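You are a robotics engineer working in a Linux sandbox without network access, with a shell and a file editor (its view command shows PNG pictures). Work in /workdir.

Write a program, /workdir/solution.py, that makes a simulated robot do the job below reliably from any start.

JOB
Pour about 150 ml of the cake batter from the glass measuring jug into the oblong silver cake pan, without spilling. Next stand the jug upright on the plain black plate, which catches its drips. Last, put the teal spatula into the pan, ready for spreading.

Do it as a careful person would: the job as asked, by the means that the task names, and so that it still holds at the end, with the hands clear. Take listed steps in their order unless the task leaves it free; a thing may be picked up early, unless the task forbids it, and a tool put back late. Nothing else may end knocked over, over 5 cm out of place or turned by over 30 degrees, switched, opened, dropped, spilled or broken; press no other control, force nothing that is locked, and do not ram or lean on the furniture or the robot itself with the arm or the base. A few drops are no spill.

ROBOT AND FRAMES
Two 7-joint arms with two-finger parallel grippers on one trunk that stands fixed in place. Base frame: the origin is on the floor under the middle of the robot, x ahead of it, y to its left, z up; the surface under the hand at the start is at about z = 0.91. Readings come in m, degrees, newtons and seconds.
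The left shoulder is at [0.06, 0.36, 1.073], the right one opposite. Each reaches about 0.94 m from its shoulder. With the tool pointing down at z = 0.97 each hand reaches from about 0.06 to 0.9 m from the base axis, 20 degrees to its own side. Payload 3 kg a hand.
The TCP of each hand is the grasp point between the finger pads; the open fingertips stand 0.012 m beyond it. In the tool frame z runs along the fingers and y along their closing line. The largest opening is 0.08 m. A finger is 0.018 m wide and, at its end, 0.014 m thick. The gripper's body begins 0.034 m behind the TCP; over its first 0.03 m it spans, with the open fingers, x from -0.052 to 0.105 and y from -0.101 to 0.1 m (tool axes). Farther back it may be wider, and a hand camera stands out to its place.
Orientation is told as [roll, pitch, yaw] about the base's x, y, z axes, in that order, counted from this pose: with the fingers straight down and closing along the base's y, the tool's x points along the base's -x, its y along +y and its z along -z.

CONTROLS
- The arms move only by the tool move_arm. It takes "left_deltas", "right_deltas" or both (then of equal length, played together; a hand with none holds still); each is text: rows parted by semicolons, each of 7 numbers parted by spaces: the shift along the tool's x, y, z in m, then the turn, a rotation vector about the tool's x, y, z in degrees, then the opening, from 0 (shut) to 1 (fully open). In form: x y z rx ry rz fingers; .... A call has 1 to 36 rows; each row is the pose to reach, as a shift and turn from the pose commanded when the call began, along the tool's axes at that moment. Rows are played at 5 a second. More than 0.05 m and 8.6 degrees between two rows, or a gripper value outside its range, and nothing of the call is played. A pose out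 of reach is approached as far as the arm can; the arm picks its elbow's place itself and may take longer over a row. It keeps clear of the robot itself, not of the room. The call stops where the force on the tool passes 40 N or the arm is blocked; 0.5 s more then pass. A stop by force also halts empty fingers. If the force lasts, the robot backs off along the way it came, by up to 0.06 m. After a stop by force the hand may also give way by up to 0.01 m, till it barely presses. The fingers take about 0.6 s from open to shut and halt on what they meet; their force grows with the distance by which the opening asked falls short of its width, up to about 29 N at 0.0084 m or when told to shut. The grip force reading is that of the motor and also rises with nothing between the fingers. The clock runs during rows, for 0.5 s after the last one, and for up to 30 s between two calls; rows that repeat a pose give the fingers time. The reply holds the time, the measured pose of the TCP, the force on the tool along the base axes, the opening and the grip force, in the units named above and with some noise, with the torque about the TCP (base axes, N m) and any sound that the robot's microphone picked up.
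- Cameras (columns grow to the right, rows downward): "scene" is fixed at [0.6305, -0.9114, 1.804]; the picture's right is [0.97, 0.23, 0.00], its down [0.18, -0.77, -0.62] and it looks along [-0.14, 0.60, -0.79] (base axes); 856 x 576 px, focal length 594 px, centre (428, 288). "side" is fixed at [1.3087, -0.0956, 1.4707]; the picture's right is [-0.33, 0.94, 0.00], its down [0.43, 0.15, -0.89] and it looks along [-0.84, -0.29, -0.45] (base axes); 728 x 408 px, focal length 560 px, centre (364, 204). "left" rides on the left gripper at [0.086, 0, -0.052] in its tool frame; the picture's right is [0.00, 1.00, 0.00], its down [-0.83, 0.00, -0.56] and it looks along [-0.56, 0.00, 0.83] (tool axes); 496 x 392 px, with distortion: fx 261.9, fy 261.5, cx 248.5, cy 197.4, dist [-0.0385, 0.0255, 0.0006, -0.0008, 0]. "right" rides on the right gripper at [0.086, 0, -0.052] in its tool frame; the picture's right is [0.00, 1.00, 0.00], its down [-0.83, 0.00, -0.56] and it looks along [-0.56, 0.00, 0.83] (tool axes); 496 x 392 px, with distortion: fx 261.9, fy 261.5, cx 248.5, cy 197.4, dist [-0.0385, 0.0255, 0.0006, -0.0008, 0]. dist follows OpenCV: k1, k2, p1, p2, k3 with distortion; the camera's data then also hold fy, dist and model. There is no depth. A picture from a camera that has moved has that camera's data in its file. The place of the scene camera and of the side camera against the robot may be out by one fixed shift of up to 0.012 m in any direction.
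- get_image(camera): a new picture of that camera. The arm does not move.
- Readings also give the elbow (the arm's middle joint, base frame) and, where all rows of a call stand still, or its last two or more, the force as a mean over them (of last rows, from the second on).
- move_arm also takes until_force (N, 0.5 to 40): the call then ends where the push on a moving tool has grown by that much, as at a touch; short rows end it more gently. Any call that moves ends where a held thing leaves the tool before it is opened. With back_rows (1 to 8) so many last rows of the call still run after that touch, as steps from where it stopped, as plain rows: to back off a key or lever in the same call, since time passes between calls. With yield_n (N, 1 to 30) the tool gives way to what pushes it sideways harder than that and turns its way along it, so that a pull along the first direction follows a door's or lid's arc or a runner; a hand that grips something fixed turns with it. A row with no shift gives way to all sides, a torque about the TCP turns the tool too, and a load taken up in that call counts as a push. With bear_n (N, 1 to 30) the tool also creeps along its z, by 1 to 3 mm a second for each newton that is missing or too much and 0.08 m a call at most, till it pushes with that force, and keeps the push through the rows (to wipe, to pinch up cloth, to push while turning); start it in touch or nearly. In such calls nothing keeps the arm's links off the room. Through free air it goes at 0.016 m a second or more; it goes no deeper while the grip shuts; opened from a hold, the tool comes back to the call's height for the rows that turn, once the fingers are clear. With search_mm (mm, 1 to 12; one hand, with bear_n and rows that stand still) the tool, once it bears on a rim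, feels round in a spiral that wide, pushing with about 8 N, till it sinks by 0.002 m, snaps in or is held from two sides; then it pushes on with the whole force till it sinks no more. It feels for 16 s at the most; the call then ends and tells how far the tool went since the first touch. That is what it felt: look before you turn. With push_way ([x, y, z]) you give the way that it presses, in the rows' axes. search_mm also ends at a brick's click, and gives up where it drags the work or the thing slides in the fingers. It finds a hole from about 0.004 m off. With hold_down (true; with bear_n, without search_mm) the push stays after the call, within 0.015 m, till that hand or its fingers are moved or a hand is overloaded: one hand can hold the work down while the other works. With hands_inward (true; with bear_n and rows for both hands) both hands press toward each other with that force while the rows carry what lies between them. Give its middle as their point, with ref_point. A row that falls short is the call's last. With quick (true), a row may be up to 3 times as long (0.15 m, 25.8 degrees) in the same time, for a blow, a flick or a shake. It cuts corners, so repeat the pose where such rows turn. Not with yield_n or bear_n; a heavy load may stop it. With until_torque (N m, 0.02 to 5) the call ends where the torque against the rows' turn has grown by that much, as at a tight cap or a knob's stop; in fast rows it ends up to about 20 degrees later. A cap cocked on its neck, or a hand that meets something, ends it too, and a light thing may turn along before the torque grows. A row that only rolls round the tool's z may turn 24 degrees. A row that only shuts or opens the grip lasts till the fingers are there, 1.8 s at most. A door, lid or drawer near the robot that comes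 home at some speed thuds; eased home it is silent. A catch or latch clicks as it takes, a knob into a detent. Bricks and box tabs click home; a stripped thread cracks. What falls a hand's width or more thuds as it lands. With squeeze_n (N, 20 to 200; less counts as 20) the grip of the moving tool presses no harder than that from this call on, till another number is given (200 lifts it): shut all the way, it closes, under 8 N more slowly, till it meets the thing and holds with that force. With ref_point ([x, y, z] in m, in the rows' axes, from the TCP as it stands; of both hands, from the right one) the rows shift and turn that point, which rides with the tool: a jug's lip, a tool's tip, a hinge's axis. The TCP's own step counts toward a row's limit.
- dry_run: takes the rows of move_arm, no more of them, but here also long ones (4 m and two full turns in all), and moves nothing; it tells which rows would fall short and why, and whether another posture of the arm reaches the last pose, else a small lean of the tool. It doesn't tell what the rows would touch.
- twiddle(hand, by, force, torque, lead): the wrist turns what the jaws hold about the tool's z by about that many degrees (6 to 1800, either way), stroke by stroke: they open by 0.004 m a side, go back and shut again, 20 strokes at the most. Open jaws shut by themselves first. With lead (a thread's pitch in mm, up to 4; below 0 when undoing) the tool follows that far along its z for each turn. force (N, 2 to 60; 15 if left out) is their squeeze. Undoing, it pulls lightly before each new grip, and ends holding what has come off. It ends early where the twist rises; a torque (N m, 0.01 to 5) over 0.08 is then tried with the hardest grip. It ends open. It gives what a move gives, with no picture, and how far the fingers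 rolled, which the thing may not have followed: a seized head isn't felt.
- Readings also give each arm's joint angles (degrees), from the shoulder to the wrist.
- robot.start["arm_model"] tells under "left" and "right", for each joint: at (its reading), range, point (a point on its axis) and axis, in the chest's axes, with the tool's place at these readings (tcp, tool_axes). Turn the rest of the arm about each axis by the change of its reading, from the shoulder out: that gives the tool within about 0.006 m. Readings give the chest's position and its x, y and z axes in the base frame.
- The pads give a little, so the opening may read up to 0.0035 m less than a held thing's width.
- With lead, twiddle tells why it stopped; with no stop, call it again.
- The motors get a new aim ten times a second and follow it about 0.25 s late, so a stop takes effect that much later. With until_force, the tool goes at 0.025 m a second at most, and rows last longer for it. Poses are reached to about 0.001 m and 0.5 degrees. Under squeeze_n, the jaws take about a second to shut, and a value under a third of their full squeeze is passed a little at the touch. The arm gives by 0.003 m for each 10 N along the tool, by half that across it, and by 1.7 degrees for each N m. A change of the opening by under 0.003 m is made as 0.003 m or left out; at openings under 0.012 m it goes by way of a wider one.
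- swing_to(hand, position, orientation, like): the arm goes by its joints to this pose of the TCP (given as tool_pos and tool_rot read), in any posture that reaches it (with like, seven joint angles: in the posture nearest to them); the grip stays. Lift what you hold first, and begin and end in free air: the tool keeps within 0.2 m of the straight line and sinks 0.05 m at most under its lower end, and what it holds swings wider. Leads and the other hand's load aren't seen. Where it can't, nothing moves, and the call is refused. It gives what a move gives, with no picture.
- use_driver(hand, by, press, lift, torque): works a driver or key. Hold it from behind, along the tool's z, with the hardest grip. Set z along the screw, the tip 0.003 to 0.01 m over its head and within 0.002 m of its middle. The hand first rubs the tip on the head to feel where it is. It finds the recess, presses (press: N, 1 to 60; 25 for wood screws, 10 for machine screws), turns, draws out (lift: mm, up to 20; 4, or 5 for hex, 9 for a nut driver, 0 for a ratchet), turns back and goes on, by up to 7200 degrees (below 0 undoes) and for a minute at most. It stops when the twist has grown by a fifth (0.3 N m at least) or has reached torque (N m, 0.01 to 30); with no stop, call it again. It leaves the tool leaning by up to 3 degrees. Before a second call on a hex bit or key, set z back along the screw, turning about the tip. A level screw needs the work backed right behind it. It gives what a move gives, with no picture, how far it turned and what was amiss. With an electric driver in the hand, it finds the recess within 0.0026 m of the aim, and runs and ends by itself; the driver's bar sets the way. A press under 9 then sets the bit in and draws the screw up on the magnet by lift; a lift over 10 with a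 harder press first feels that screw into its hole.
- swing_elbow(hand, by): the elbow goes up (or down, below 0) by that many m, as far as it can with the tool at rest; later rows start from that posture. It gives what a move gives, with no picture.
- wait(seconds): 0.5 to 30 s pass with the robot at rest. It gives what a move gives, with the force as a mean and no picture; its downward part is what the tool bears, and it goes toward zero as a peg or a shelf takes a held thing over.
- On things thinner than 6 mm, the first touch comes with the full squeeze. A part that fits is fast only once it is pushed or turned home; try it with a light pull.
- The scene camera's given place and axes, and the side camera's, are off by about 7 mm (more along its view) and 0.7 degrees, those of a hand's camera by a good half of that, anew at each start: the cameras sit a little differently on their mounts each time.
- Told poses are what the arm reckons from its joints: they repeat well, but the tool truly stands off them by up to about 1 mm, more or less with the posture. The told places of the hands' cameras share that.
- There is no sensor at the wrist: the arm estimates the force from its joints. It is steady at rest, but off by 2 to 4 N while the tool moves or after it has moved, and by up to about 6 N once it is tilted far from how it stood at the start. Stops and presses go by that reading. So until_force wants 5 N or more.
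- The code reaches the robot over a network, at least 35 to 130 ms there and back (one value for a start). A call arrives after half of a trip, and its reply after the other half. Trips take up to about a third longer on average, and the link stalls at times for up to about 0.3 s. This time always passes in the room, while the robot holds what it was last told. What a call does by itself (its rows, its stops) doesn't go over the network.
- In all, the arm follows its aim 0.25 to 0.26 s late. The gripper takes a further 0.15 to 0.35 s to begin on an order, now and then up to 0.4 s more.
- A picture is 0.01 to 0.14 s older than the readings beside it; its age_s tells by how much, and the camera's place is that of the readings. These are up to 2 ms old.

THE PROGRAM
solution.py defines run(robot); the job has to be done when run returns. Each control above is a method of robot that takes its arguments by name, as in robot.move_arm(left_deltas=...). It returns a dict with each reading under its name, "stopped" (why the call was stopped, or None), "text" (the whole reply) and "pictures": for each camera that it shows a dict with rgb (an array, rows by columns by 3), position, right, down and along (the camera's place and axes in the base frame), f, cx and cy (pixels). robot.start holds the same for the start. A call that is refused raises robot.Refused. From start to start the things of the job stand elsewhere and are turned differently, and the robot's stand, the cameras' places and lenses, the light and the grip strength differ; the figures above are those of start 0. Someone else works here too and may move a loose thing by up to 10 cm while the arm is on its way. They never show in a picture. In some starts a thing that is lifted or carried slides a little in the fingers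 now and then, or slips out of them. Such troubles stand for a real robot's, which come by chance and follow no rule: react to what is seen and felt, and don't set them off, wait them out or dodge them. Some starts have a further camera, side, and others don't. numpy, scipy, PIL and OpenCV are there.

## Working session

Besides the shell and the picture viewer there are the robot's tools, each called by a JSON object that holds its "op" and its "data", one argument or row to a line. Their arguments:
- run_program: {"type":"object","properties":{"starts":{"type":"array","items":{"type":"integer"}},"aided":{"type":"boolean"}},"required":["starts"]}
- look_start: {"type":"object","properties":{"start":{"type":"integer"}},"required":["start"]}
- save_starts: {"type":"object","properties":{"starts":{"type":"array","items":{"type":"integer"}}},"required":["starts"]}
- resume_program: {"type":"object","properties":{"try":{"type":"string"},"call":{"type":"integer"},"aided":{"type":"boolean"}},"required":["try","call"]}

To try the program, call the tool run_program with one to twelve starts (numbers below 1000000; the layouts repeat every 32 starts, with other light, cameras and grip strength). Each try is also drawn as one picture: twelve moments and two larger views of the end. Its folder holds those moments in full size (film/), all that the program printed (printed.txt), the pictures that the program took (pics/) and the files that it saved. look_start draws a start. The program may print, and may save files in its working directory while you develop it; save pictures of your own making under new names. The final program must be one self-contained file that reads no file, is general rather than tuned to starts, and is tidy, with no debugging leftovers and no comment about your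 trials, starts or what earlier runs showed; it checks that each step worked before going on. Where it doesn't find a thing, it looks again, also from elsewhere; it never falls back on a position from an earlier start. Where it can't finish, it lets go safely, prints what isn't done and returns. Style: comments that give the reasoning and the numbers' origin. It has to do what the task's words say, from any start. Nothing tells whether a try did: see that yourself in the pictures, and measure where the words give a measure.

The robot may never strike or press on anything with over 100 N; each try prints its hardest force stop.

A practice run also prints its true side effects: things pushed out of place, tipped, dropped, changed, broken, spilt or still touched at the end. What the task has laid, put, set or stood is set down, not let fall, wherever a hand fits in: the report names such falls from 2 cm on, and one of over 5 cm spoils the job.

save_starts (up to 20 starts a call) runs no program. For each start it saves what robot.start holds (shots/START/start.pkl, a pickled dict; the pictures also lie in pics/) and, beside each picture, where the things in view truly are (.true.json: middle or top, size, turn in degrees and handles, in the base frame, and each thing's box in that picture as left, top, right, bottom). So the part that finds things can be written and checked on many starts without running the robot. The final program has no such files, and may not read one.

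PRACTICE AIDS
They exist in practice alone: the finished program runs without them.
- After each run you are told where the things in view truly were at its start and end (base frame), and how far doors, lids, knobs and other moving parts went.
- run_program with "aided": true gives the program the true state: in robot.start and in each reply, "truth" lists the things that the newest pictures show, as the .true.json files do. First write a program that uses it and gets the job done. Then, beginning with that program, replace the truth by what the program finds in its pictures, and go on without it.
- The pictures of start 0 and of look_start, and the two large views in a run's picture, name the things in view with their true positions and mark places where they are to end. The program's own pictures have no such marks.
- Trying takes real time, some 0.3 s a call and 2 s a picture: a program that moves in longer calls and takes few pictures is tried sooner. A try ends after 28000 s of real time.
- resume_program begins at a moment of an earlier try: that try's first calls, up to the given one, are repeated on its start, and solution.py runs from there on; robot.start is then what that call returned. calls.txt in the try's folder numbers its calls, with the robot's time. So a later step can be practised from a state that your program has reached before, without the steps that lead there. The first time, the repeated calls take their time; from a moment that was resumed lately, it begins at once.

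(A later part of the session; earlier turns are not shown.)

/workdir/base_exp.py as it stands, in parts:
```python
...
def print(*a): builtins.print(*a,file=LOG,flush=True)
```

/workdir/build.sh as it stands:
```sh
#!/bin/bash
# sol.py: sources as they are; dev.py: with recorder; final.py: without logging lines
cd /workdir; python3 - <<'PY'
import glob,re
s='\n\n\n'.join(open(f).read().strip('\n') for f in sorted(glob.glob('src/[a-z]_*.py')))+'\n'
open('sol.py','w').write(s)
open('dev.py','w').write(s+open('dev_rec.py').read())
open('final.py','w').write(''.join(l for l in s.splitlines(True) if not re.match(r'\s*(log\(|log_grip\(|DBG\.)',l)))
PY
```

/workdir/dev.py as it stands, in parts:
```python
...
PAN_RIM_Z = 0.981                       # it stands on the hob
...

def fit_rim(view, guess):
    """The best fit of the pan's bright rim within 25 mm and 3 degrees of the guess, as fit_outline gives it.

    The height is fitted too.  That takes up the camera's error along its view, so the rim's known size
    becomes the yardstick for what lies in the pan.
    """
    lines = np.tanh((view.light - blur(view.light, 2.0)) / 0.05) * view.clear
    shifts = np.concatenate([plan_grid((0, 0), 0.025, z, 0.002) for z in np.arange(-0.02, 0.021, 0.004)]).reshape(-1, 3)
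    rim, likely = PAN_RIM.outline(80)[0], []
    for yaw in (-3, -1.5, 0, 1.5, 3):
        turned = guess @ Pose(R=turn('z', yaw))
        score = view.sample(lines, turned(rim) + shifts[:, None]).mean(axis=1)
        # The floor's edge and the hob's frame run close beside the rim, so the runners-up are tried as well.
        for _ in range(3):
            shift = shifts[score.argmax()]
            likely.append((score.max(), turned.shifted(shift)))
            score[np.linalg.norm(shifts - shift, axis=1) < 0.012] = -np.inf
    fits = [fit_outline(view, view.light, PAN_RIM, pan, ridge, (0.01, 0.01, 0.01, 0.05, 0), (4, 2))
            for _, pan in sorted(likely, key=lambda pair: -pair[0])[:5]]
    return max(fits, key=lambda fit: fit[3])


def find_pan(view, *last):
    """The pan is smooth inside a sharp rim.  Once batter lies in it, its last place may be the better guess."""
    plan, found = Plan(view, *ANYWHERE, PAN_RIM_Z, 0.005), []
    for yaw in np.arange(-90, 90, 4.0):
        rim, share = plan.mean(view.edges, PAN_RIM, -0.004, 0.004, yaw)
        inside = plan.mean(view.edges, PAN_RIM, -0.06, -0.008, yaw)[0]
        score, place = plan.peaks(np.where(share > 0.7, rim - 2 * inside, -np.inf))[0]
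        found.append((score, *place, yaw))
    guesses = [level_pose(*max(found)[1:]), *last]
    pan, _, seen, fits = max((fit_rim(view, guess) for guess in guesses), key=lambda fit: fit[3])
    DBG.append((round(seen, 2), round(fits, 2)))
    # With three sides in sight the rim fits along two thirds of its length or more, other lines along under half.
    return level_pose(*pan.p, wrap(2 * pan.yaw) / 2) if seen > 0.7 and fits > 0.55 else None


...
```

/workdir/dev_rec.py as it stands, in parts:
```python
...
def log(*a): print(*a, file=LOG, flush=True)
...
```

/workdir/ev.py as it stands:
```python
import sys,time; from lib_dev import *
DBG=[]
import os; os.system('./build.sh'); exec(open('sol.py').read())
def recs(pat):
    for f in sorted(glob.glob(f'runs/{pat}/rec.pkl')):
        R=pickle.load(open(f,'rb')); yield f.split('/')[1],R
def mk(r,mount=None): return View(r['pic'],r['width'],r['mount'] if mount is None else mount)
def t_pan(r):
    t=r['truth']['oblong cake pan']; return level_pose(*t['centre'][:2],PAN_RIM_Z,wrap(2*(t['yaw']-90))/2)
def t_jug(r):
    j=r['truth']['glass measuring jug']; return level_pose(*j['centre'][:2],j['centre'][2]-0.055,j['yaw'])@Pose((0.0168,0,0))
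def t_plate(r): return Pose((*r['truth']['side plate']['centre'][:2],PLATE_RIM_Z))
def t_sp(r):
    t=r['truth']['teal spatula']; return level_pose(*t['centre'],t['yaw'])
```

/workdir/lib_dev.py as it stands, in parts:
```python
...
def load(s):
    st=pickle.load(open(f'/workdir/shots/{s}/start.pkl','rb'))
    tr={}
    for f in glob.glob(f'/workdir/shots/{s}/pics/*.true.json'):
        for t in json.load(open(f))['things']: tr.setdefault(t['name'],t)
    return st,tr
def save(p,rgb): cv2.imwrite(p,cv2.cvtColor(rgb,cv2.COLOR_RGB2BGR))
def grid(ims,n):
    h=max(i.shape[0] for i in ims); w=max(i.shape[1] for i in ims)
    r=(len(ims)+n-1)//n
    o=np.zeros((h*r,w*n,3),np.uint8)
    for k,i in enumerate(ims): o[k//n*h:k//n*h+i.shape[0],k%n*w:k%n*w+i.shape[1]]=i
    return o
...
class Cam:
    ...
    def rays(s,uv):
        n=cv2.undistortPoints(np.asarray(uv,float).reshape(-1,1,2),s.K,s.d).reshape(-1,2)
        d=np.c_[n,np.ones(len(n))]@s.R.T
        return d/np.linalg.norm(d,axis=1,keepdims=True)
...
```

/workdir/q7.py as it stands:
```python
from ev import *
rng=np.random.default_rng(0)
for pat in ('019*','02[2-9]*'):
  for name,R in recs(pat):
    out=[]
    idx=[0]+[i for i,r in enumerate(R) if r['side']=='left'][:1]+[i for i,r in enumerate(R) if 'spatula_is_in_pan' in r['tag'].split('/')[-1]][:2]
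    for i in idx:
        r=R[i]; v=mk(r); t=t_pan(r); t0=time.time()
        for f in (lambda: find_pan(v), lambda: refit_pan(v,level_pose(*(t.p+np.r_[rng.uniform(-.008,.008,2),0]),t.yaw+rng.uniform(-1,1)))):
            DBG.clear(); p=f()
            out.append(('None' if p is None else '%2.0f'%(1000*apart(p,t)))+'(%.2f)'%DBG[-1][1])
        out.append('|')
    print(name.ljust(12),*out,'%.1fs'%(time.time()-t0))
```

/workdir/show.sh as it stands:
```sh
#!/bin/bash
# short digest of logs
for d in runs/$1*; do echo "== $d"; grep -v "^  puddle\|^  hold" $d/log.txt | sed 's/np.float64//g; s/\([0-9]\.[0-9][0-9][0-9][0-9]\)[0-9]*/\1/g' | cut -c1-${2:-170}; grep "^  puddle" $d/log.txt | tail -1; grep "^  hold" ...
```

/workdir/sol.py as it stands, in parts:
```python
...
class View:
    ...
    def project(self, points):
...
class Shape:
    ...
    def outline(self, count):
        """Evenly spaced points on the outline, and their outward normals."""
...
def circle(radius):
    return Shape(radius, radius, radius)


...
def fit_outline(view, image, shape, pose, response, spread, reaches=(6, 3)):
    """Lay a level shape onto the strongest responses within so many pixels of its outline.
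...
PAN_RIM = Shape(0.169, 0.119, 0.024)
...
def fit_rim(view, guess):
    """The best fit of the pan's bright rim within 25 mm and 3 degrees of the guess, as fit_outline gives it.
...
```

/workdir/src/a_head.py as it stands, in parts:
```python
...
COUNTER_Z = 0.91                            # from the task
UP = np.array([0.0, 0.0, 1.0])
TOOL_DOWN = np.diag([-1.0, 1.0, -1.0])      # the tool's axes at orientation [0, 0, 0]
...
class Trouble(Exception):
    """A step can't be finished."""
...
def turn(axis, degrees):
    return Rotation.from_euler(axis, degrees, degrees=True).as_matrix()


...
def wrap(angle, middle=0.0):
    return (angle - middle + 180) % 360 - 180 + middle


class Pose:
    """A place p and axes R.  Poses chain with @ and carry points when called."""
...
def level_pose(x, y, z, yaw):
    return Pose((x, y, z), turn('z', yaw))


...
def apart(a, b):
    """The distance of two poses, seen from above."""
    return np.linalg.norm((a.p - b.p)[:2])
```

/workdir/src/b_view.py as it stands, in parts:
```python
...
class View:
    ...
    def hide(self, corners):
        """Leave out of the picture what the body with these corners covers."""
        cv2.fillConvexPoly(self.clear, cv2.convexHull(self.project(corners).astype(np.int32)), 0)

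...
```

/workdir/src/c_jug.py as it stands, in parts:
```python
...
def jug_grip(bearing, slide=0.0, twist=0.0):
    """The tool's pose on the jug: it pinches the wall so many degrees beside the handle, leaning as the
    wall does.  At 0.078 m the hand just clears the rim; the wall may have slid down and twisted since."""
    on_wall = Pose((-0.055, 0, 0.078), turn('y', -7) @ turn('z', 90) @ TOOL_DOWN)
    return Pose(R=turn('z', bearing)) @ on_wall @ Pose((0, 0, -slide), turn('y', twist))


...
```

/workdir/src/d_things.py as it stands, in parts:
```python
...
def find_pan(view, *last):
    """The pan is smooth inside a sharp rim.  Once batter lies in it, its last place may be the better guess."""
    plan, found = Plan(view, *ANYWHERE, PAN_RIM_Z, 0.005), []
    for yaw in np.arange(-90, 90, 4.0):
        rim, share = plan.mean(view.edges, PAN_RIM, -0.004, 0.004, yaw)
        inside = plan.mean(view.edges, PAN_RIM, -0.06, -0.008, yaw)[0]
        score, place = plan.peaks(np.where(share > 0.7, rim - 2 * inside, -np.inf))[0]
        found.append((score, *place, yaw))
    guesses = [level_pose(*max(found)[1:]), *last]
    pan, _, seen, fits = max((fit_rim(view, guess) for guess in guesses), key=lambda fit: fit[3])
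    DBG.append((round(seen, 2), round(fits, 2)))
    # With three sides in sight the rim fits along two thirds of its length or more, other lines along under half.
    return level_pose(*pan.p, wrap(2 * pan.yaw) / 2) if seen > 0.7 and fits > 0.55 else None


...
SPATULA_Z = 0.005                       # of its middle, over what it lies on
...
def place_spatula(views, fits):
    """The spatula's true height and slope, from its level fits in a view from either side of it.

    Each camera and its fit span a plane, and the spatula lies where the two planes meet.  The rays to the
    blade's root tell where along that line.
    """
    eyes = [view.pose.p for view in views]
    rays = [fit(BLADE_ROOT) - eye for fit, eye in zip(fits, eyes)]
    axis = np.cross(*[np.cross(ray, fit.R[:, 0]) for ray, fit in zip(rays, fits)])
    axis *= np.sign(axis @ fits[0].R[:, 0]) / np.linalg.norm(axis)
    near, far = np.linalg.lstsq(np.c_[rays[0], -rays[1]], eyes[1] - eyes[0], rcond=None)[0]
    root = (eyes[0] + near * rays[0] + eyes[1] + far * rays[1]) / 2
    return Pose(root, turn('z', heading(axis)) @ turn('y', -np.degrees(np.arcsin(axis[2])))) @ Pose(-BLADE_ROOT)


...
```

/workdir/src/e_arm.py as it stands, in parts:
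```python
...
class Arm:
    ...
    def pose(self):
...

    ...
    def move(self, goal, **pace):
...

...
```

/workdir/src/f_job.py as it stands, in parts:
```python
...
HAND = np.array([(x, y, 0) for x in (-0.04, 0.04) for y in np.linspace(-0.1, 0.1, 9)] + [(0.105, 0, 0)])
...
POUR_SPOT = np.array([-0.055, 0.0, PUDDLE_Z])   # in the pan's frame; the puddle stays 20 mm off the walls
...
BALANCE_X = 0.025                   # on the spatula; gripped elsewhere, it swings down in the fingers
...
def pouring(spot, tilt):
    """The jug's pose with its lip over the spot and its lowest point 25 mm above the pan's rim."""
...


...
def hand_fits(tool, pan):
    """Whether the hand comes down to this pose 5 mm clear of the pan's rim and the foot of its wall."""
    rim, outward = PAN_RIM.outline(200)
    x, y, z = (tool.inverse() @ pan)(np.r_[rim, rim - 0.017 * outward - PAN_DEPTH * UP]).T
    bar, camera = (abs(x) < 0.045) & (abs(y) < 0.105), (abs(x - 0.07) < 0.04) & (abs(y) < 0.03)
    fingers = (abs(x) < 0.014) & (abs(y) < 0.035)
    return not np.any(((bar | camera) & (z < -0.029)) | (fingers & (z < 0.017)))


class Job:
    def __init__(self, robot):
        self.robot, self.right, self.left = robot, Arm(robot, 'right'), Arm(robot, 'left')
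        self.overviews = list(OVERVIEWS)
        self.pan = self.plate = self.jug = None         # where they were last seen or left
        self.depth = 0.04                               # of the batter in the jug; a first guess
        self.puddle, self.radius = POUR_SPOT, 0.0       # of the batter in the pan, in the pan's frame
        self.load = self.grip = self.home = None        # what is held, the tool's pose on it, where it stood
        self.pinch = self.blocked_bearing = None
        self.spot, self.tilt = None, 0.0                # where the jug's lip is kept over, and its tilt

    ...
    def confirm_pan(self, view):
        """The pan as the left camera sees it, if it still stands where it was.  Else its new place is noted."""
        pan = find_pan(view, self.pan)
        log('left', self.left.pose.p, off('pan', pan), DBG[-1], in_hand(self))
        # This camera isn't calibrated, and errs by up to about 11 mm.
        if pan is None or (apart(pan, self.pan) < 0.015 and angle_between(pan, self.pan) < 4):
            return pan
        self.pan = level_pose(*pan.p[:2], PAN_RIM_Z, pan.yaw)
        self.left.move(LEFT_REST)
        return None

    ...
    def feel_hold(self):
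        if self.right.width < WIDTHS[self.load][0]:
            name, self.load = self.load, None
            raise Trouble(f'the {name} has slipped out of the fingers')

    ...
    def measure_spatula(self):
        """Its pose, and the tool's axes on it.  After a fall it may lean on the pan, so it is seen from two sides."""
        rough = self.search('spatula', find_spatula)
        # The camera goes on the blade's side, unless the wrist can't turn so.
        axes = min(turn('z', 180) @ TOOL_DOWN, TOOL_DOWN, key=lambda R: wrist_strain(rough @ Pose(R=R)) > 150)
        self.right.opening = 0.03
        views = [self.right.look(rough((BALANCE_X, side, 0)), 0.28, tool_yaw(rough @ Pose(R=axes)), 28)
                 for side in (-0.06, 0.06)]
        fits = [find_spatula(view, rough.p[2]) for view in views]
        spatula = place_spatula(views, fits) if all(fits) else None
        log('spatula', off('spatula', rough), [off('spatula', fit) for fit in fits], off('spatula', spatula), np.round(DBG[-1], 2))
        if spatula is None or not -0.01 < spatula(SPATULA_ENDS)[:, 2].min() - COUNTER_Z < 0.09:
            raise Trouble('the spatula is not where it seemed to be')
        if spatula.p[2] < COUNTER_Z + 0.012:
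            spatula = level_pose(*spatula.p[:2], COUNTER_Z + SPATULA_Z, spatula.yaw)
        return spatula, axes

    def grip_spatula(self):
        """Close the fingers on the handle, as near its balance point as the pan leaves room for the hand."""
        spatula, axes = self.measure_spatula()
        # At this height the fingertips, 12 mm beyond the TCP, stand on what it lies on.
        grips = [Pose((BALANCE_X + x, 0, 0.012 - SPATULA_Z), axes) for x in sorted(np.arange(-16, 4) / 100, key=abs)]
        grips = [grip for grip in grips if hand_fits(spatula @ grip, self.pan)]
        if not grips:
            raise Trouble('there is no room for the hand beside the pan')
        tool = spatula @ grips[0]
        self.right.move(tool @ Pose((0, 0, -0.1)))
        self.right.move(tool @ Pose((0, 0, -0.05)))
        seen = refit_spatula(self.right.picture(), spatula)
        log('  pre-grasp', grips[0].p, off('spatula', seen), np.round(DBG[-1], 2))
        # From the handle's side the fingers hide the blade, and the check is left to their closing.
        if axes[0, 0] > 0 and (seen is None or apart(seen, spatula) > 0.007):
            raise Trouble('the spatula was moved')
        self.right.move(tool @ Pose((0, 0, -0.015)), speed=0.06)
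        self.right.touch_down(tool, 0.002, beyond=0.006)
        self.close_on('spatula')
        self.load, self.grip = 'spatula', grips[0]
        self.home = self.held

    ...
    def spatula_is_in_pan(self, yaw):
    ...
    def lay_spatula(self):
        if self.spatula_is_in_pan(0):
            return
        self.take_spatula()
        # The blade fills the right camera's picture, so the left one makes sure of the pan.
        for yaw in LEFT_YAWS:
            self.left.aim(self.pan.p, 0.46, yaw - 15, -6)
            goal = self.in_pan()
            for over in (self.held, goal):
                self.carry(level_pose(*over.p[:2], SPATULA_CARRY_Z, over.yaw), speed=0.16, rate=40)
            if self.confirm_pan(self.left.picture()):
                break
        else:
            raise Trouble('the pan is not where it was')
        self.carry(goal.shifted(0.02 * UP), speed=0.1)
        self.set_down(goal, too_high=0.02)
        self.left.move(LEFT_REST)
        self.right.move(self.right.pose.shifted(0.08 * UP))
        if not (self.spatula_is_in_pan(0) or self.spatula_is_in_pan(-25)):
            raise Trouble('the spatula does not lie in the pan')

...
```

{"op": "run_program", "data": {
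  "starts": [0,5],
  "aided": true
}}

```text
start 0: the program ran to its end; ended at 356 s after 271 calls; force stops 0; side effects: spatula was dropped, not set down; teal spatula was let fall 10 cm into its place; picture: runs/024_start0/film.png
truly, at the start (base frame, m): glass measuring jug middle [0.545, -0.444, 0.965], turned -96.0 degrees; oblong cake pan middle [0.615, -0.182, 0.953], turned 93.0 degrees; side plate middle [0.738, -0.484, 0.92], turned -96.0 degrees; teal spatula middle [0.367, -0.445, 0.915], turned 89.0 degrees; hand mixer speed slider middle [0.405, -0.693, 1.065], slid to 0.0 (shut 0.0, open 0.012); beater eject button middle [0.374, -0.695, 1.064], slid to -0.0 (shut 0.0, open 0.004); hand mixer middle [0.37, -0.704, 0.985], turned 94.0 degrees
truly, at the end (base frame, m): glass measuring jug middle [0.545, -0.444, 0.965], turned -96.0 degrees; oblong cake pan middle [0.615, -0.182, 0.953], turned 93.0 degrees; side plate middle [0.738, -0.484, 0.92], turned -96.0 degrees; teal spatula middle [0.598, -0.203, 0.933], turned 152.0 degrees; far left burner knob middle [0.485, 0.319, 0.926], turned to 0.0 degrees (shut 0.0, open 200.0)
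truly, parts that move: hand mixer speed slider slides from 0 (shut) to 12 (open) mm: 0 at the start, 0 to 0 on the way, 0 at the end; beater eject button slides from 0 (shut) to 4 (open) mm: -0 at the start, -0 to -0 on the way, -0 at the end; far left burner knob turns from 0 (shut) to 200 (open) degrees: 0 at the start, 0 to 0 on the way, 0 at the end; far right burner knob turns from 0 (shut) to 200 (open) degrees: 0 at the start, 0 to 0 on the way, 0 at the end; top peninsula drawer slides from 0 (shut) to 475 (open) mm: 0 at the start, 0 to 0 on the way, 0 at the end; second peninsula drawer slides from 0 (shut) to 475 (open) mm: 0 at the start, 0 to 0 on the way, 0 at the end; oven temperature dial turns from 0 (shut) to 260 (open) degrees: 0 at the start, 0 to 0 on the way, 0 at the end

start 5: the program ran to its end; ended at 350 s after 292 calls; force stops 0; side effects: spatula was dropped, not set down; teal spatula was let fall 11 cm into its place; picture: runs/024_start5/film.png
truly, at the start (base frame, m): glass measuring jug middle [0.594, -0.364, 0.965], turned -125.0 degrees; oblong cake pan middle [0.665, -0.082, 0.953], turned 93.0 degrees; side plate middle [0.868, -0.389, 0.92], turned -177.0 degrees; teal spatula middle [0.417, -0.344, 0.915], turned 89.0 degrees; beater eject button middle [0.424, -0.595, 1.064], slid to -0.0 (shut 0.0, open 0.004); hand mixer speed slider middle [0.455, -0.592, 1.065], slid to 0.0 (shut 0.0, open 0.012); hand mixer middle [0.42, -0.604, 0.985], turned 95.0 degrees; measuring spoon middle [0.516, -0.678, 0.929], turned -65.0 degrees
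truly, at the end (base frame, m): glass measuring jug middle [0.594, -0.364, 0.965], turned -125.0 degrees; oblong cake pan middle [0.67, -0.078, 0.953], turned 93.0 degrees; side plate middle [0.868, -0.389, 0.92], turned -177.0 degrees; teal spatula middle [0.664, -0.101, 0.933], turned 153.0 degrees
truly, parts that move: beater eject button slides from 0 (shut) to 4 (open) mm: -0 at the start, -0 to -0 on the way, -0 at the end; hand mixer speed slider slides from 0 (shut) to 12 (open) mm: 0 at the start, 0 to 0 on the way, 0 at the end; far left burner knob turns from 0 (shut) to 200 (open) degrees: 0 at the start, 0 to 0 on the way, 0 at the end; stand mixer whisk turns from 0 (shut) to 360 (open) degrees: 0 at the start, 0 to 0 on the way, 0 at the end; top peninsula drawer slides from 0 (shut) to 475 (open) mm: 0 at the start, 0 to 0 on the way, 0 at the end; second peninsula drawer slides from 0 (shut) to 475 (open) mm: 0 at the start, 0 to 0 on the way, 0 at the end; oven temperature dial turns from 0 (shut) to 260 (open) degrees: 0 at the start, 0 to 0 on the way, 0 at the end
Trouble: the fingers did not close on the spatula.
```

```bash
cd /workdir; ./show.sh 024 230 | sed "s/'name': 'teal spatula', //; s/'size': [^]]*], //; s/'handles.*//"
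```

```text
== runs/024_start0
jug [0.4 -1.0 yaw -0.6] match 0.63 V 240 misfit 0.18 [-0.2 -0.1 -1.6  3.2 -5.5  5.2]
pan [0.6 1.0 yaw -0.4] right camera V 156.2
in pan? [-2.9 2.1 yaw -1.0 z 0 tilt 0/1]
spatula [-0.9 3.1 yaw -1.0 z 0 tilt 0/1] ['[0.1 1.1 yaw -1.0 z 0 tilt 0/1]', '[1.1 -0.9 yaw -1.0 z 0 tilt 0/1]'] [0.5 -0.0 yaw -1.0 z 3 tilt 0/1] [0.57 0.96]
  pre-grasp [0.025 0.    0.007] [0.5 -0.0 yaw -1.0 z 0 tilt 0/1] [0.6  0.93]
  touch 0.5 [-2.1, -0.8, 0.3]
closed on spatula 0.0136 [ 0.3687 -0.4198  0.9235]
==== DROPPED 0.5 {'centre': [0.447, -0.362, 0.984], 'yaw': 132.0, 'tilt': 28, 'foot_top_z': [0.905, 1.063]} pan [ 0.6156 -0.1809  0.981     ]
pan [0.7 1.3 yaw -0.3] right camera V 146.7
in pan? [-16.4 -17.3 yaw -13.0 z -54 tilt 0/28]
spatula [-22.7 -20.2 yaw -17.0 z -54 tilt 0/28] ['[0.8 -8.4 yaw -4.0 z -39 tilt 0/28]', '[16.1 4.1 yaw 9.0 z -39 tilt 0/28]'] [1.9 1.3 yaw 1.0 z 2 tilt 27/28] [0.49 0.85]
  pre-grasp [0.025 0.    0.007] [-2.0 3.7 yaw -1.3 z 2 tilt 27/28] [0.6  0.82]
  touch -5.8 [-0.6, 0.6, -0.7]
closed on spatula 0.0138 [ 0.4324 -0.342   0.976 ]
left [ 0.483  -0.0244  1.2886] None ((1.0), (0.54)) true-in-hand [0. 0. 3.] tilt 1 w 0.0138
left [0.5285 0.0065 1.2903] None ((1.0), (0.53)) true-in-hand [0. 1. 3.] tilt 1 w 0.0138
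left [ 0.4575 -0.0483  1.2897] [1.3 -1.4 yaw -0.2] ((1.0), (0.62)) true-in-hand [-0.  1.  3.] tilt 1 w 0.0138
  touch 0.4 [-1.1, -1.3, 0.2]
set down spatula [ 0.1 -0.6  1.2] 0.3 [-0.9, -0.9, -0.7]
pan [0.6 1.2 yaw -0.4] right camera V 3.0
in pan? [-0.5 -0.5 yaw 0.0 z 12 tilt 0/4]
==== RESULT True {'centre': [0.619, -0.191, 0.933], 'yaw': 159.0, 'tilt': 4, 'foot_top_z': [0.925, 0.941]}
spatula [-0.8 2.3 yaw 0.0 z 12 tilt 0/4] ['[-0.5 -0.3 yaw 0.0 z -3 tilt 0/4]', '[1.0 1.4 yaw 0.0 z -3 tilt 0/4]'] [0.5 0.5 yaw 0.0 z 2 tilt 0/4] [0.63 0.93]
  pre-grasp [0.025 0.    0.007] [0.5 1.5 yaw 0.0 z 2 tilt 0/4] [0.59 0.96]
  touch -1.5 [0.3, 0.9, 1.1]
closed on spatula 0.0136 [ 0.5961 -0.1825  0.9419]
==== DROPPED 0.62 {'centre': [0.51, -0.289, 0.987], 'yaw': 133.0, 'tilt': 2, 'foot_top_z': [0.98, 0.994]} pan [ 0.6156 -0.1808  0.981     ]
pan [1.0 1.2 yaw -0.4] right camera V 160.0
in pan? [0.7 4.8 yaw 0.0 z 18 tilt 0/2]
spatula [1.2 7.5 yaw -1.0 z 18 tilt 0/2] ['[-0.4 2.3 yaw 0.0 z 3 tilt 0/2]', '[0.2 0.3 yaw 0.0 z 3 tilt 0/2]'] [-0.2 1.3 yaw 0.0 z 1 tilt 0/2] [0.67 0.93]
  pre-grasp [0.025 0.    0.007] [-0.2 1.3 yaw 0.0 z 1 tilt 0/2] [0.52 0.94]
  touch -6.7 [-0.4, -0.4, -0.5]
closed on spatula 0.0138 [ 0.4931 -0.2691  0.9894]
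left [ 0.4842 -0.0231  1.2895] None ((1.0), (0.54)) true-in-hand [-1.  1.  5.] tilt 0 w 0.0136
left [0.5292 0.0066 1.2894] None ((1.0), (0.54)) true-in-hand [-1.  1.  5.] tilt 1 w 0.0136
left [ 0.4581 -0.0492  1.2902] [1.3 -1.4 yaw -0.1] ((1.0), (0.62)) true-in-hand [-1.  1.  4.] tilt 0 w 0.0136
  touch 0.6 [-0.9, -1.4, -0.2]
set down spatula [-0.4  0.   1.2] 0.1 [-1.6, -0.9, -0.9]
pan [0.5 1.0 yaw -0.3] right camera V 2.6
in pan? [0.5 -0.6 yaw -1.0 z -3 tilt 0/1]
==== RESULT True {'centre': [0.62, -0.191, 0.933], 'yaw': 160.0, 'tilt': 1, 'foot_top_z': [0.927, 0.94]}
spatula [0.3 0.3 yaw -1.0 z -3 tilt 0/1] ['[-1.5 0.5 yaw -1.0 z -3 tilt 0/1]', '[-0.9 -1.7 yaw -1.0 z 12 tilt 0/1]'] [-0.8 1.1 yaw -1.0 z 0 tilt 0/1] [0.65 0.91]
  pre-grasp [0.025 0.    0.007] [0.2 2.1 yaw -1.0 z 0 tilt 0/1] [0.58 0.96]
  touch 0.0 [-1.6, 0.5, 0.0]
closed on spatula 0.0138 [ 0.5968 -0.1811  0.9417]
==== DROPPED 0.74 {'centre': [0.551, -0.26, 0.986], 'yaw': 141.0, 'tilt': 2, 'foot_top_z': [0.978, 0.995]} pan [ 0.6155 -0.1809  0.981     ]
pan [0.7 1.3 yaw -0.3] right camera V 145.1
in pan? [-0.9 1.6 yaw -1.0 z 4 tilt 0/2]
spatula [-2.1 -9.0 yaw 0.0 z 19 tilt 0/2] ['[-0.7 0.5 yaw -1.0 z 4 tilt 0/2]', '[0.6 -0.4 yaw 0.0 z 4 tilt 0/2]'] [-0.2 0.2 yaw -0.6 z 4 tilt 2/2] [0.67 0.91]
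  pre-grasp [0.025 0.    0.007] [-0.2 1.2 yaw -0.6 z 4 tilt 2/2] [0.53 0.91]
  touch -6.2 [-1.7, -0.3, 0.1]
closed on spatula 0.0138 [ 0.5309 -0.2438  0.9911]
left [ 0.4837 -0.0229  1.2897] None ((1.0), (0.53)) true-in-hand [-1.  0.  0.] tilt 2 w 0.0138
left [0.5287 0.0056 1.2896] [0.3 -0.4 yaw -0.2] ((1.0), (0.56)) true-in-hand [0. 1. 1.] tilt 2 w 0.0138
  touch 0.6 [-0.4, 0.4, 0.9]
set down spatula [-0.1 -0.1  1.6] 0.1 [0.1, 0.0, -0.2]
pan [0.8 1.1 yaw -0.4] right camera V 2.2
in pan? [0.5 -0.5 yaw -1.0 z -3 tilt 0/1]
==== RESULT True {'centre': [0.619, -0.191, 0.933], 'yaw': 160.0, 'tilt': 1, 'foot_top_z': [0.927, 0.94]}
spatula [0.2 -6.0 yaw 0.0 z 12 tilt 0/1] ['[-1.3 -1.0 yaw -1.0 z -3 tilt 0/1]', '[-0.5 -2.5 yaw -1.0 z 12 tilt 0/1]'] [-0.5 -0.2 yaw -1.0 z 3 tilt 0/1] [0.62 0.9 ]
  pre-grasp [0.025 0.    0.007] [-0.5 1.8 yaw -1.0 z 3 tilt 0/1] [0.59 0.95]
  touch -2.0 [-0.1, -0.7, 0.2]
closed on spatula 0.0138 [ 0.5955 -0.1824  0.9416]
==== DROPPED 0.86 {'centre': [0.598, -0.203, 0.933], 'yaw': 152.0, 'tilt': 177, 'foot_top_z': [0.925, 0.941]} pan [ 0.6157 -0.1808  0.981     ]
pan [0.7 1.5 yaw -0.4] right camera V 2.7
in pan? [0.4 0.1 yaw -1.0 z -3 tilt 0/177]
==== RESULT True {'centre': [0.598, -0.203, 0.933], 'yaw': 152.0, 'tilt': 177, 'foot_top_z': [0.925, 0.941]}

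== runs/024_start5
jug [0.3 -2.5 yaw -0.4] match 0.53 V 235 misfit 0.19 [ 2.2  4.3 -6.6  7.6  2.  -1.9]
pan [1.1 -0.5 yaw 0.0] right camera V 142.8
in pan? [6.5 9.3 yaw 0.0 z 30 tilt 0/1]
spatula [2.1 -1.9 yaw -1.0 z 15 tilt 0/1] ['[2.1 -1.9 yaw -1.0 z 15 tilt 0/1]', '[-1.9 -0.9 yaw -1.0 z 15 tilt 0/1]'] [-0.1 -0.8 yaw -1.0 z 5 tilt 0/1] [0.54 0.96]
  pre-grasp [0.025 0.    0.007] [-0.1 -1.8 yaw -1.0 z 0 tilt 0/1] [0.57 0.96]
  touch 0.5 [-0.5, 0.9, 1.4]
closed on spatula 0.0137 [ 0.418  -0.3198  0.9234]
==== DROPPED 0.5 {'centre': [0.504, -0.25, 0.978], 'yaw': 139.0, 'tilt': 27, 'foot_top_z': [0.902, 1.054]} pan [ 0.6660 -0.0825  0.981     ]
pan [0.9 -0.5 yaw 0.0] right camera V 150.1
in pan? [-2.4 -9.8 yaw -9.0 z -18 tilt 0/27]
spatula [0.5 -9.3 yaw -7.0 z -18 tilt 0/27] ['[-0.0 -11.2 yaw -5.0 z -33 tilt 0/27]', '[11.9 4.3 yaw 6.0 z -48 tilt 0/27]'] [1.1 -0.9 yaw 0.7 z 4 tilt 25/27] [0.5  0.87]
  pre-grasp [0.025 0.    0.007] [-2.9 2.1 yaw 0.7 z 4 tilt 25/27] [0.52 0.89]
  touch 16.5 [-0.6, 1.2, 5.1]
closed on spatula 0.0 [ 0.4808 -0.2299  0.9939]
TROUBLE 92.0 the fingers did not close on the spatula
pan [0.6 -0.3 yaw 0.1] right camera V 152.1
in pan? [-2.4 -10.7 yaw -9.0 z -18 tilt 0/27]
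spatula [0.6 -9.5 yaw -7.0 z -18 tilt 0/27] ['[1.3 -9.7 yaw -4.0 z -33 tilt 0/27]', '[11.8 4.2 yaw 6.0 z -48 tilt 0/27]'] [2.1 -0.6 yaw 1.2 z 0 tilt 23/27] [0.5  0.87]
  pre-grasp [0.025 0.    0.007] [-1.2 -1.1 yaw 0.1 z 0 tilt 23/27] [0.52 0.91]
  touch -2.2 [-0.7, 1.8, 1.1]
closed on spatula 0.0137 [ 0.4859 -0.2329  0.9738]
left [0.5375 0.0784 1.2894] [-0.7 -1.1 yaw -0.4] ((1.0), (0.58)) true-in-hand [ 1. -0.  1.] tilt 8 w 0.0137
  touch 3.1 [-1.7, 0.5, 2.3]
set down spatula [0.2 0.2 3.6] 0.2 [-1.3, 0.3, 0.8]
pan [1.3 -0.9 yaw 0.1] right camera V 1.3
in pan? [-1.4 -2.5 yaw 0.0 z 12 tilt 0/1]
==== RESULT True {'centre': [0.672, -0.088, 0.933], 'yaw': 160.0, 'tilt': 1, 'foot_top_z': [0.927, 0.94]}
spatula [-0.4 -2.6 yaw 0.0 z 12 tilt 0/1] ['[0.2 0.4 yaw 0.0 z 12 tilt 0/1]', '[1.0 1.1 yaw 1.0 z -3 tilt 0/1]'] [0.7 -1.0 yaw 0.5 z 7 tilt 2/1] [0.55 0.97]
  pre-grasp [0.025 0.    0.007] [-0.3 -1.0 yaw 0.5 z 7 tilt 2/1] [0.58 0.97]
  touch -5.2 [-1.8, 0.9, 3.6]
closed on spatula 0.0137 [ 0.6492 -0.0804  0.9411]
==== DROPPED 0.62 {'centre': [0.567, -0.195, 0.987], 'yaw': 138.0, 'tilt': 0, 'foot_top_z': [0.981, 0.993]} pan [ 0.6702 -0.0789  0.981     ]
pan [1.1 -1.2 yaw 0.2] right camera V 148.4
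in pan? [-0.8 -1.4 yaw -1.0 z 3 tilt 0/0]
spatula [-2.7 -9.7 yaw 0.0 z 18 tilt 0/0] ['[0.4 -0.7 yaw -1.0 z 3 tilt 0/0]', '[0.8 0.1 yaw 0.0 z 3 tilt 0/0]'] [0.4 -0.3 yaw -0.6 z 5 tilt 3/0] [0.61 0.95]
  pre-grasp [0.025 0.    0.007] [-0.6 -1.3 yaw -0.6 z 5 tilt 3/0] [0.47 0.97]
  touch -4.1 [-1.5, 0.1, 2.2]
closed on spatula 0.0137 [ 0.5493 -0.178   0.995 ]
left [0.5388 0.0777 1.2896] [-1.5 -1.1 yaw -0.3] ((1.0), (0.58)) true-in-hand [ 2. -1. -2.] tilt 4 w 0.0137
  touch 6.0 [-1.6, -0.2, 1.3]
  touch 1.1 [-0.9, -0.1, 2.4]
set down spatula [0.3 0.9 2.2] 0.2 [-1.1, 0.3, 1.7]
pan [0.4 -1.1 yaw 0.1] right camera V 2.2
in pan? [2.5 -1.6 yaw 0.0 z -3 tilt 0/1]
==== RESULT True {'centre': [0.673, -0.087, 0.933], 'yaw': 160.0, 'tilt': 1, 'foot_top_z': [0.927, 0.94]}
spatula [-2.0 -7.4 yaw 0.0 z 12 tilt 0/1] ['[1.0 -2.4 yaw 0.0 z -3 tilt 0/1]', '[0.3 0.5 yaw 0.0 z -3 tilt 0/1]'] [0.4 -0.9 yaw 0.0 z 3 tilt 0/1] [0.55 0.97]
  pre-grasp [0.025 0.    0.007] [0.4 -0.9 yaw 0.0 z 3 tilt 0/1] [0.66 0.98]
  touch -3.1 [-0.7, -0.1, 1.4]
closed on spatula 0.0137 [ 0.6504 -0.08    0.941 ]
==== DROPPED 0.74 {'centre': [0.604, -0.155, 0.986], 'yaw': 141.0, 'tilt': 2, 'foot_top_z': [0.978, 0.994]} pan [ 0.6703 -0.0790  0.981     ]
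pan [0.0 -1.2 yaw 0.2] right camera V 69.4
in pan? [-0.5 -1.3 yaw -0.0 z 4 tilt 0/2]
spatula [-0.4 -0.8 yaw 0.0 z 4 tilt 0/2] ['[0.8 -0.1 yaw 0.0 z 4 tilt 0/2]', '[-0.2 -0.1 yaw 0.0 z 4 tilt 0/2]'] [0.2 -0.1 yaw 0.0 z 3 tilt 0/2] [0.63 0.93]
  pre-grasp [0.025 0.    0.007] [-0.8 -0.1 yaw 0.0 z 3 tilt 0/2] [0.51 0.96]
  touch -5.7 [0.4, 0.5, 0.2]
closed on spatula 0.014 [ 0.5852 -0.1394  0.9906]
left [0.5373 0.0777 1.2885] [-1.4 -1.4 yaw -0.2] ((1.0), (0.58)) true-in-hand [ 1. -0.  3.] tilt 2 w 0.0137
  touch 0.1 [-0.7, 0.3, 1.2]
set down spatula [-0.4 -0.5  1. ] 0.1 [-0.8, -0.3, 0.5]
pan [0.4 -0.9 yaw 0.2] right camera V 3.2
in pan? [-1.2 -1.4 yaw 0.0 z 12 tilt 0/1]
==== RESULT True {'centre': [0.672, -0.089, 0.933], 'yaw': 160.0, 'tilt': 1, 'foot_top_z': [0.927, 0.94]}
spatula [-1.5 -2.4 yaw 0.0 z 12 tilt 0/1] ['[0.2 1.4 yaw 0.0 z 12 tilt 0/1]', '[1.4 0.5 yaw 0.0 z -3 tilt 0/1]'] [1.0 -0.9 yaw 0.0 z 3 tilt 0/1] [0.55 0.97]
  pre-grasp [0.025 0.    0.007] [0.0 0.1 yaw 0.0 z 3 tilt 0/1] [0.66 0.96]
  touch -2.9 [-1.8, 2.2, 2.7]
closed on spatula 0.0137 [ 0.6494 -0.081   0.9412]
==== DROPPED 0.86 {'centre': [0.664, -0.101, 0.933], 'yaw': 153.0, 'tilt': 177, 'foot_top_z': [0.925, 0.941]} pan [ 0.6703 -0.0788  0.981     ]
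pan [0.4 -0.9 yaw 0.2] right camera V 3.4
in pan? [3.1 -2.2 yaw 0.0 z -3 tilt 0/177]
==== RESULT True {'centre': [0.664, -0.101, 0.933], 'yaw': 153.0, 'tilt': 177, 'foot_top_z': [0.925, 0.941]}
```

```bash
cd /workdir; python3 - <<'E'
from ev import *
ims=[]
for name,R in recs('024*'):
    L=[r for r in R if r['side']=='left'][:3]
    for r in L:
        v=mk(r); im=r['pic']['rgb'].copy()
        for p in v.project(t_pan(r)(PAN_RIM.outline(24)[0])): cv2.circle(im,tuple(np.round(p).astype(int)),1,(0,255,0),-1)
        ims.append(im)
save('pics/v.png',grid(ims[:4]+[pickle.load(open('runs/023_start49/rec.pkl','rb'))[15]['pic']['rgb']],3))
E
```

```text
(no output)
```

View /workdir/pics/v.png

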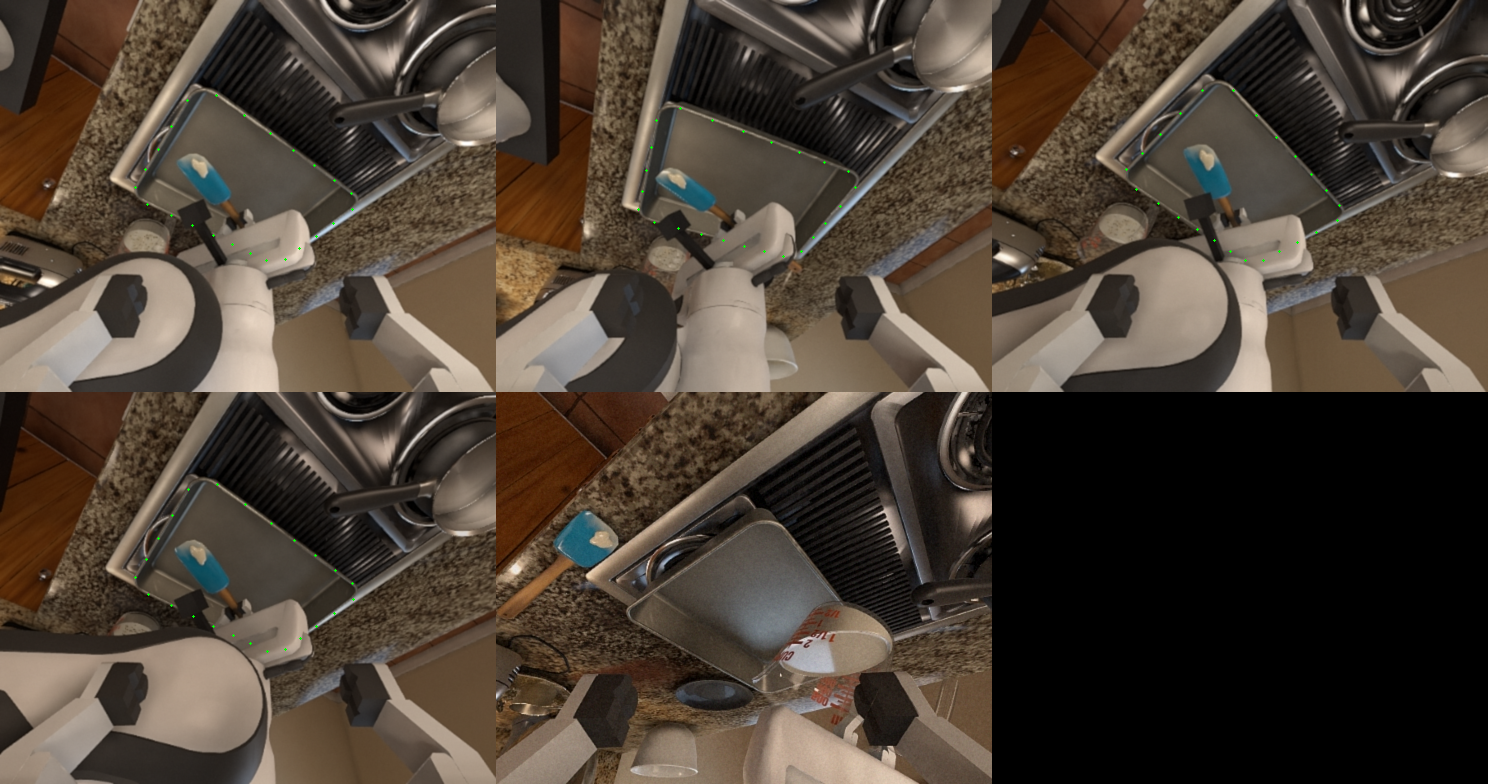

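```bash
cd /workdir; cat > ed.py <<'E'
def sub(f,a,b,n=1):
    s=open(f).read(); assert s.count(a)>=1,(f,a); 
    if n==1: assert s.count(a)==1,(f,a,s.count(a))
    open(f,'w').write(s.replace(a,b))
def between(f,a,b,new):
    s=open(f).read(); i=s.index(a); k=s.index(b,i); open(f,'w').write(s[:i]+new+s[k:])
h='src/a_head.py'; v='src/b_view.py'; c='src/c_jug.py'; d='src/d_things.py'; j='src/f_job.py'; e='src/e_arm.py'
E
python3 - <<'E'
from ed import *
sub(d,"""    # With three sides in sight the rim fits along two thirds of its length or more, other lines along under half.
    return level_pose(*pan.p, wrap(2 * pan.yaw) / 2) if seen > 0.7 and fits > 0.55 else None""",
"""    # The rim fits along two thirds of what shows or more, other lines along under half.  A first find needs
    # more of it in sight: with a whole side out of the picture, the fit errs by up to 2 cm.
    if fits > 0.55 and seen > (0.45 if last else 0.7):
        return level_pose(*pan.p, wrap(2 * pan.yaw) / 2)
    return None""")
sub(d,"    root = (eyes[0] + near * rays[0] + eyes[1] + far * rays[1]) / 2\n","    # The outline that shows is the top's, 3 mm over the middle.\n    root = (eyes[0] + near * rays[0] + eyes[1] + far * rays[1]) / 2 - 0.003 * UP\n")
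sub(j,"        pan = find_pan(view, self.pan)\n        log('left'","        view.hide(self.right.pose(np.r_[HAND - (0, 0, 0.034), HAND - (0, 0, 0.12)]))\n        pan = find_pan(view, self.pan)\n        log('left'")
sub(j,"fingers = (abs(x) < 0.014) & (abs(y) < 0.035)","fingers = (abs(x) < 0.018) & (abs(y) < 0.04)")
sub(j,"(fingers & (z < 0.017))","(fingers & (z < 0.022))")
sub(j,"if spatula.p[2] < COUNTER_Z + 0.012:","if spatula.p[2] < COUNTER_Z + 0.015:")
between(j,"        # At this height the fingertips, 12 mm","        self.right.move(tool @ Pose((0, 0, -0.1)))",'''        # A lean of 7 degrees lifts one end of the hand over the rim, should the spatula lie off-centre in the pan.
        for miss, lean in sorted(product(np.arange(-16, 4) / 100, (0, -7, 7)), key=lambda c: abs(c[0]) + abs(c[1]) / 500):
            # At this height the fingertips, 12 mm beyond the TCP, stand on what it lies on.
            grip = Pose((BALANCE_X + miss, 0, 0.012 - SPATULA_Z), axes)
            tool = spatula @ grip @ Pose(R=turn('x', lean))
            if hand_fits(tool, self.pan):
                break
        else:
            raise Trouble('there is no room for the hand beside the pan')
''')
sub(j,"log('  pre-grasp', grips[0].p,","log('  pre-grasp', grip.p, lean,")
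sub(j,"self.load, self.grip = 'spatula', grips[0]","self.load, self.grip = 'spatula', grip")
sub(j,"""        if self.spatula_is_in_pan(0):
            return
""","""        # If it has fallen into the pan, it is taken up once more and laid properly.
        fallen, self.fallen = self.fallen, None
        if self.spatula_is_in_pan(0) and fallen != 'spatula':
            return
""")
sub(j,"""            name, self.load = self.load, None
            raise Trouble(f'the {name} has slipped out of the fingers')""","""            self.fallen, self.load = self.load, None
            raise Trouble(f'the {self.fallen} has slipped out of the fingers')""")
sub(j,"        self.pinch = self.blocked_bearing = None\n","        self.pinch = self.blocked_bearing = self.fallen = None\n")
E
./build.sh; cat > q11.py <<'E'
from ev import *
for name,R in recs('02[2-4]*'):
    out=[]; L=[r for r in R if r['side']=='left' and 'let_run' not in r['tag']]
    for r in L[:5]:
        k=[i for i,q in enumerate(R) if q is r][0]
        t=t_pan(r); v=mk(r)
        if name.startswith('024'):
            s=t_sp(r); hand=level_pose(*s.p,s.yaw)@Pose((0.025,0,0.007),turn('z',180)@TOOL_DOWN)
        else:
            g=[q for q in R[:k] if 'grip' in q][-1]['grip']; hand=pouring(t(POUR_SPOT),35)@jug_grip(g[0])
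        v.hide(hand(np.r_[HAND - (0, 0, 0.034), HAND - (0, 0, 0.12)]))
        p=find_pan(v,t); out.append('%s%s'%('None' if p is None else '%.0f'%(1000*apart(p,t)),'(%.2f %.2f)'%DBG[-1]))
    print(name,*out)
E
python3 q11.py
```

```text
022_start18 7(0.83 0.86) 7(0.83 0.86)
022_start5 4(0.95 0.73) 4(0.95 0.72)
023_start34
023_start46 5(0.91 0.81) 5(0.91 0.85)
023_start47 7(0.88 0.86) 7(0.88 0.91)
023_start48 6(0.90 0.80) 6(0.91 0.77)
023_start49 6(0.88 0.81) 6(0.88 0.79)
023_start51 3(0.83 0.83) 3(0.81 0.91) 3(0.81 0.91)
024_start0 1(0.68 0.73) 0(0.68 0.77) 2(0.67 0.84) 15(0.66 0.73) 0(0.68 0.74)
024_start5 1(0.67 0.79) 2(0.67 0.78) 2(0.68 0.79)
```

```bash
cd /workdir; cat > q12.py <<'E'
from ev import *
for name,R in recs('024*'):
    L=[r for r in R if r['side']=='left']
    for r in L:
        t=t_pan(r); v=mk(r); s=t_sp(r); hand=level_pose(*s.p,s.yaw)@Pose((0.025,0,0.007),turn('z',180)@TOOL_DOWN)
        v.hide(hand(np.r_[HAND - (0, 0, 0.034), HAND - (0, 0, 0.12)]))
        f=lambda x:'%s %.2f'%((1000*(x[0].p-t.p)).round(0),x[3])
        print(name,'rim',f(fit_rim(v,t)),' direct',f(fit_outline(v, v.light, PAN_RIM, t, ridge, (0.01, 0.01, 0.01, 0.05, 0), (4, 2))))
E
python3 q12.py
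```

```text
024_start0 rim [0. 1. 3.] 0.73  direct [0. 1. 3.] 0.73
024_start0 rim [ 0. -0. -3.] 0.76  direct [ 0. -0. -3.] 0.75
024_start0 rim [ 1. -1. -7.] 0.84  direct [ 0.  0. -1.] 0.79
024_start0 rim [15. -2. -9.] 0.73  direct [0. 2. 3.] 0.73
024_start0 rim [ 0. -0. -3.] 0.74  direct [ 0. -0. -3.] 0.73
024_start0 rim [ 1. -2. -7.] 0.84  direct [ 0.  0. -1.] 0.76
024_start0 rim [0. 2. 3.] 0.74  direct [0. 2. 3.] 0.74
024_start0 rim [ 0.  0. -3.] 0.70  direct [ 0.  0. -2.] 0.70
024_start5 rim [-1. -1. -0.] 0.79  direct [-1. -1. -0.] 0.79
024_start5 rim [-1. -1. -0.] 0.78  direct [-2. -1. -0.] 0.78
024_start5 rim [-1. -1. -1.] 0.79  direct [-1. -1. -1.] 0.79
```

```bash
cd /workdir; python3 - <<'E'
from ed import *
sub(d,'''def fit_rim(view, guess):
    """The best fit of the pan's bright rim within 25 mm and 3 degrees of the guess, as fit_outline gives it.
''','''def fit_rims(view, guess):
    """Five likely fits of the pan's bright rim within 25 mm and 3 degrees of the guess, as fit_outline gives them.
''')
sub(d,"""    fits = [fit_outline(view, view.light, PAN_RIM, pan, ridge, (0.01, 0.01, 0.01, 0.05, 0), (4, 2))
            for _, pan in sorted(likely, key=lambda pair: -pair[0])[:5]]
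    return max(fits, key=lambda fit: fit[3])
""","""    return [fit_outline(view, view.light, PAN_RIM, pan, ridge, (0.01, 0.01, 0.01, 0.05, 0), (4, 2))
            for _, pan in sorted(likely, key=lambda pair: -pair[0])[:5]]
""")
sub(d,"""    guesses = [level_pose(*max(found)[1:]), *last]
    pan, _, seen, fits = max((fit_rim(view, guess) for guess in guesses), key=lambda fit: fit[3])
""","""    rims = [rim for guess in (level_pose(*max(found)[1:]), *last) for rim in fit_rims(view, guess)]
    # Of two fits that are about as good, the one nearer the known height wins.
    pan, _, seen, fits = max(rims, key=lambda rim: rim[3] - 5 * abs(rim[0].p[2] - PAN_RIM_Z))
""")
E
./build.sh; python3 q11.py; sed -i 's/lambda: refit_pan(v,level/lambda: find_pan(v,level/' q7.py; python3 q7.py | cut -c1-110; cp dev.py solution.py
```

```text
022_start18 7(0.83 0.86) 7(0.83 0.86)
022_start5 4(0.95 0.73) 4(0.95 0.72)
023_start34
023_start46 5(0.91 0.81) 5(0.91 0.85)
023_start47 7(0.88 0.86) 7(0.88 0.91)
023_start48 6(0.90 0.80) 6(0.91 0.77)
023_start49 6(0.88 0.81) 6(0.88 0.79)
023_start51 3(0.83 0.83) 3(0.81 0.91) 3(0.81 0.91)
024_start0 1(0.68 0.73) 0(0.68 0.77) 2(0.67 0.84) 1(0.68 0.72) 0(0.68 0.74)
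024_start5 1(0.67 0.79) 2(0.67 0.78) 2(0.68 0.79)
019_start0    5(0.88)  5(0.88) |  4(0.78)  4(0.78) | 2.3s
019_start1    1(0.96)  1(0.96) |  7(0.83)  7(0.83) | 2.3s
019_start10   1(0.83)  1(0.83) |  5(0.88)  5(0.88) | 2.4s
019_start12   8(0.94)  8(0.94) | 11(0.81) 11(0.81) | 2.2s
019_start13   3(0.88)  3(0.88) |  1(0.81)  1(0.81) | 2.4s
019_start2    2(0.91)  2(0.94) |  5(0.87)  5(0.87) | 2.3s
019_start3    7(0.97)  7(0.97) |  5(0.88)  5(0.88) | 2.3s
019_start5    3(0.81)  3(0.81) |  4(0.82)  4(0.82) | 2.4s
019_start6    3(0.83)  3(0.83) |  3(0.81)  3(0.81) | 2.5s
019_start7    2(0.90)  2(0.91) |  4(0.82)  4(0.82) | 2.6s
022_start18   1(0.87)  1(0.87) |  7(0.87)  7(0.87) |  2(0.82)  2(0.82) |  2(0.82)  2(0.82) | 2.6s
022_start5    3(0.78)  3(0.78) |  4(0.72)  4(0.72) |  1(0.78)  1(0.78) |  1(0.77)  1(0.77) | 2.4s
023_start34   7(0.74)  7(0.74) | 2.7s
023_start46   5(0.91)  5(0.91) |  5(0.81)  5(0.81) |  1(0.78)  1(0.78) |  1(0.78)  1(0.78) | 2.4s
023_start47   2(0.87)  2(0.87) |  7(0.86)  7(0.86) |  2(0.78)  2(0.78) |  3(0.79)  3(0.79) | 2.5s
023_start48  None(0.95)  1(0.95) |  6(0.80)  6(0.80) |  2(0.78)  2(0.78) |  2(0.82)  2(0.82) | 2.6s
023_start49   3(0.86)  3(0.86) |  6(0.81)  6(0.81) |  1(0.79)  1(0.79) |  1(0.83)  1(0.83) | 2.4s
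023_start51   3(0.87)  3(0.89) |  3(0.83)  3(0.83) |  1(0.82)  1(0.82) |  1(0.82)  1(0.82) | 2.4s
024_start0    5(0.88)  5(0.88) | None(0.03) None(0.53) |  1(0.78)  1(0.78) |  1(0.79)  1(0.79) | 2.4s
024_start5    3(0.79)  3(0.79) | None(0.19)  1(0.57) |  1(0.76)  1(0.76) |  1(0.80)  1(0.81) | 2.4s
```

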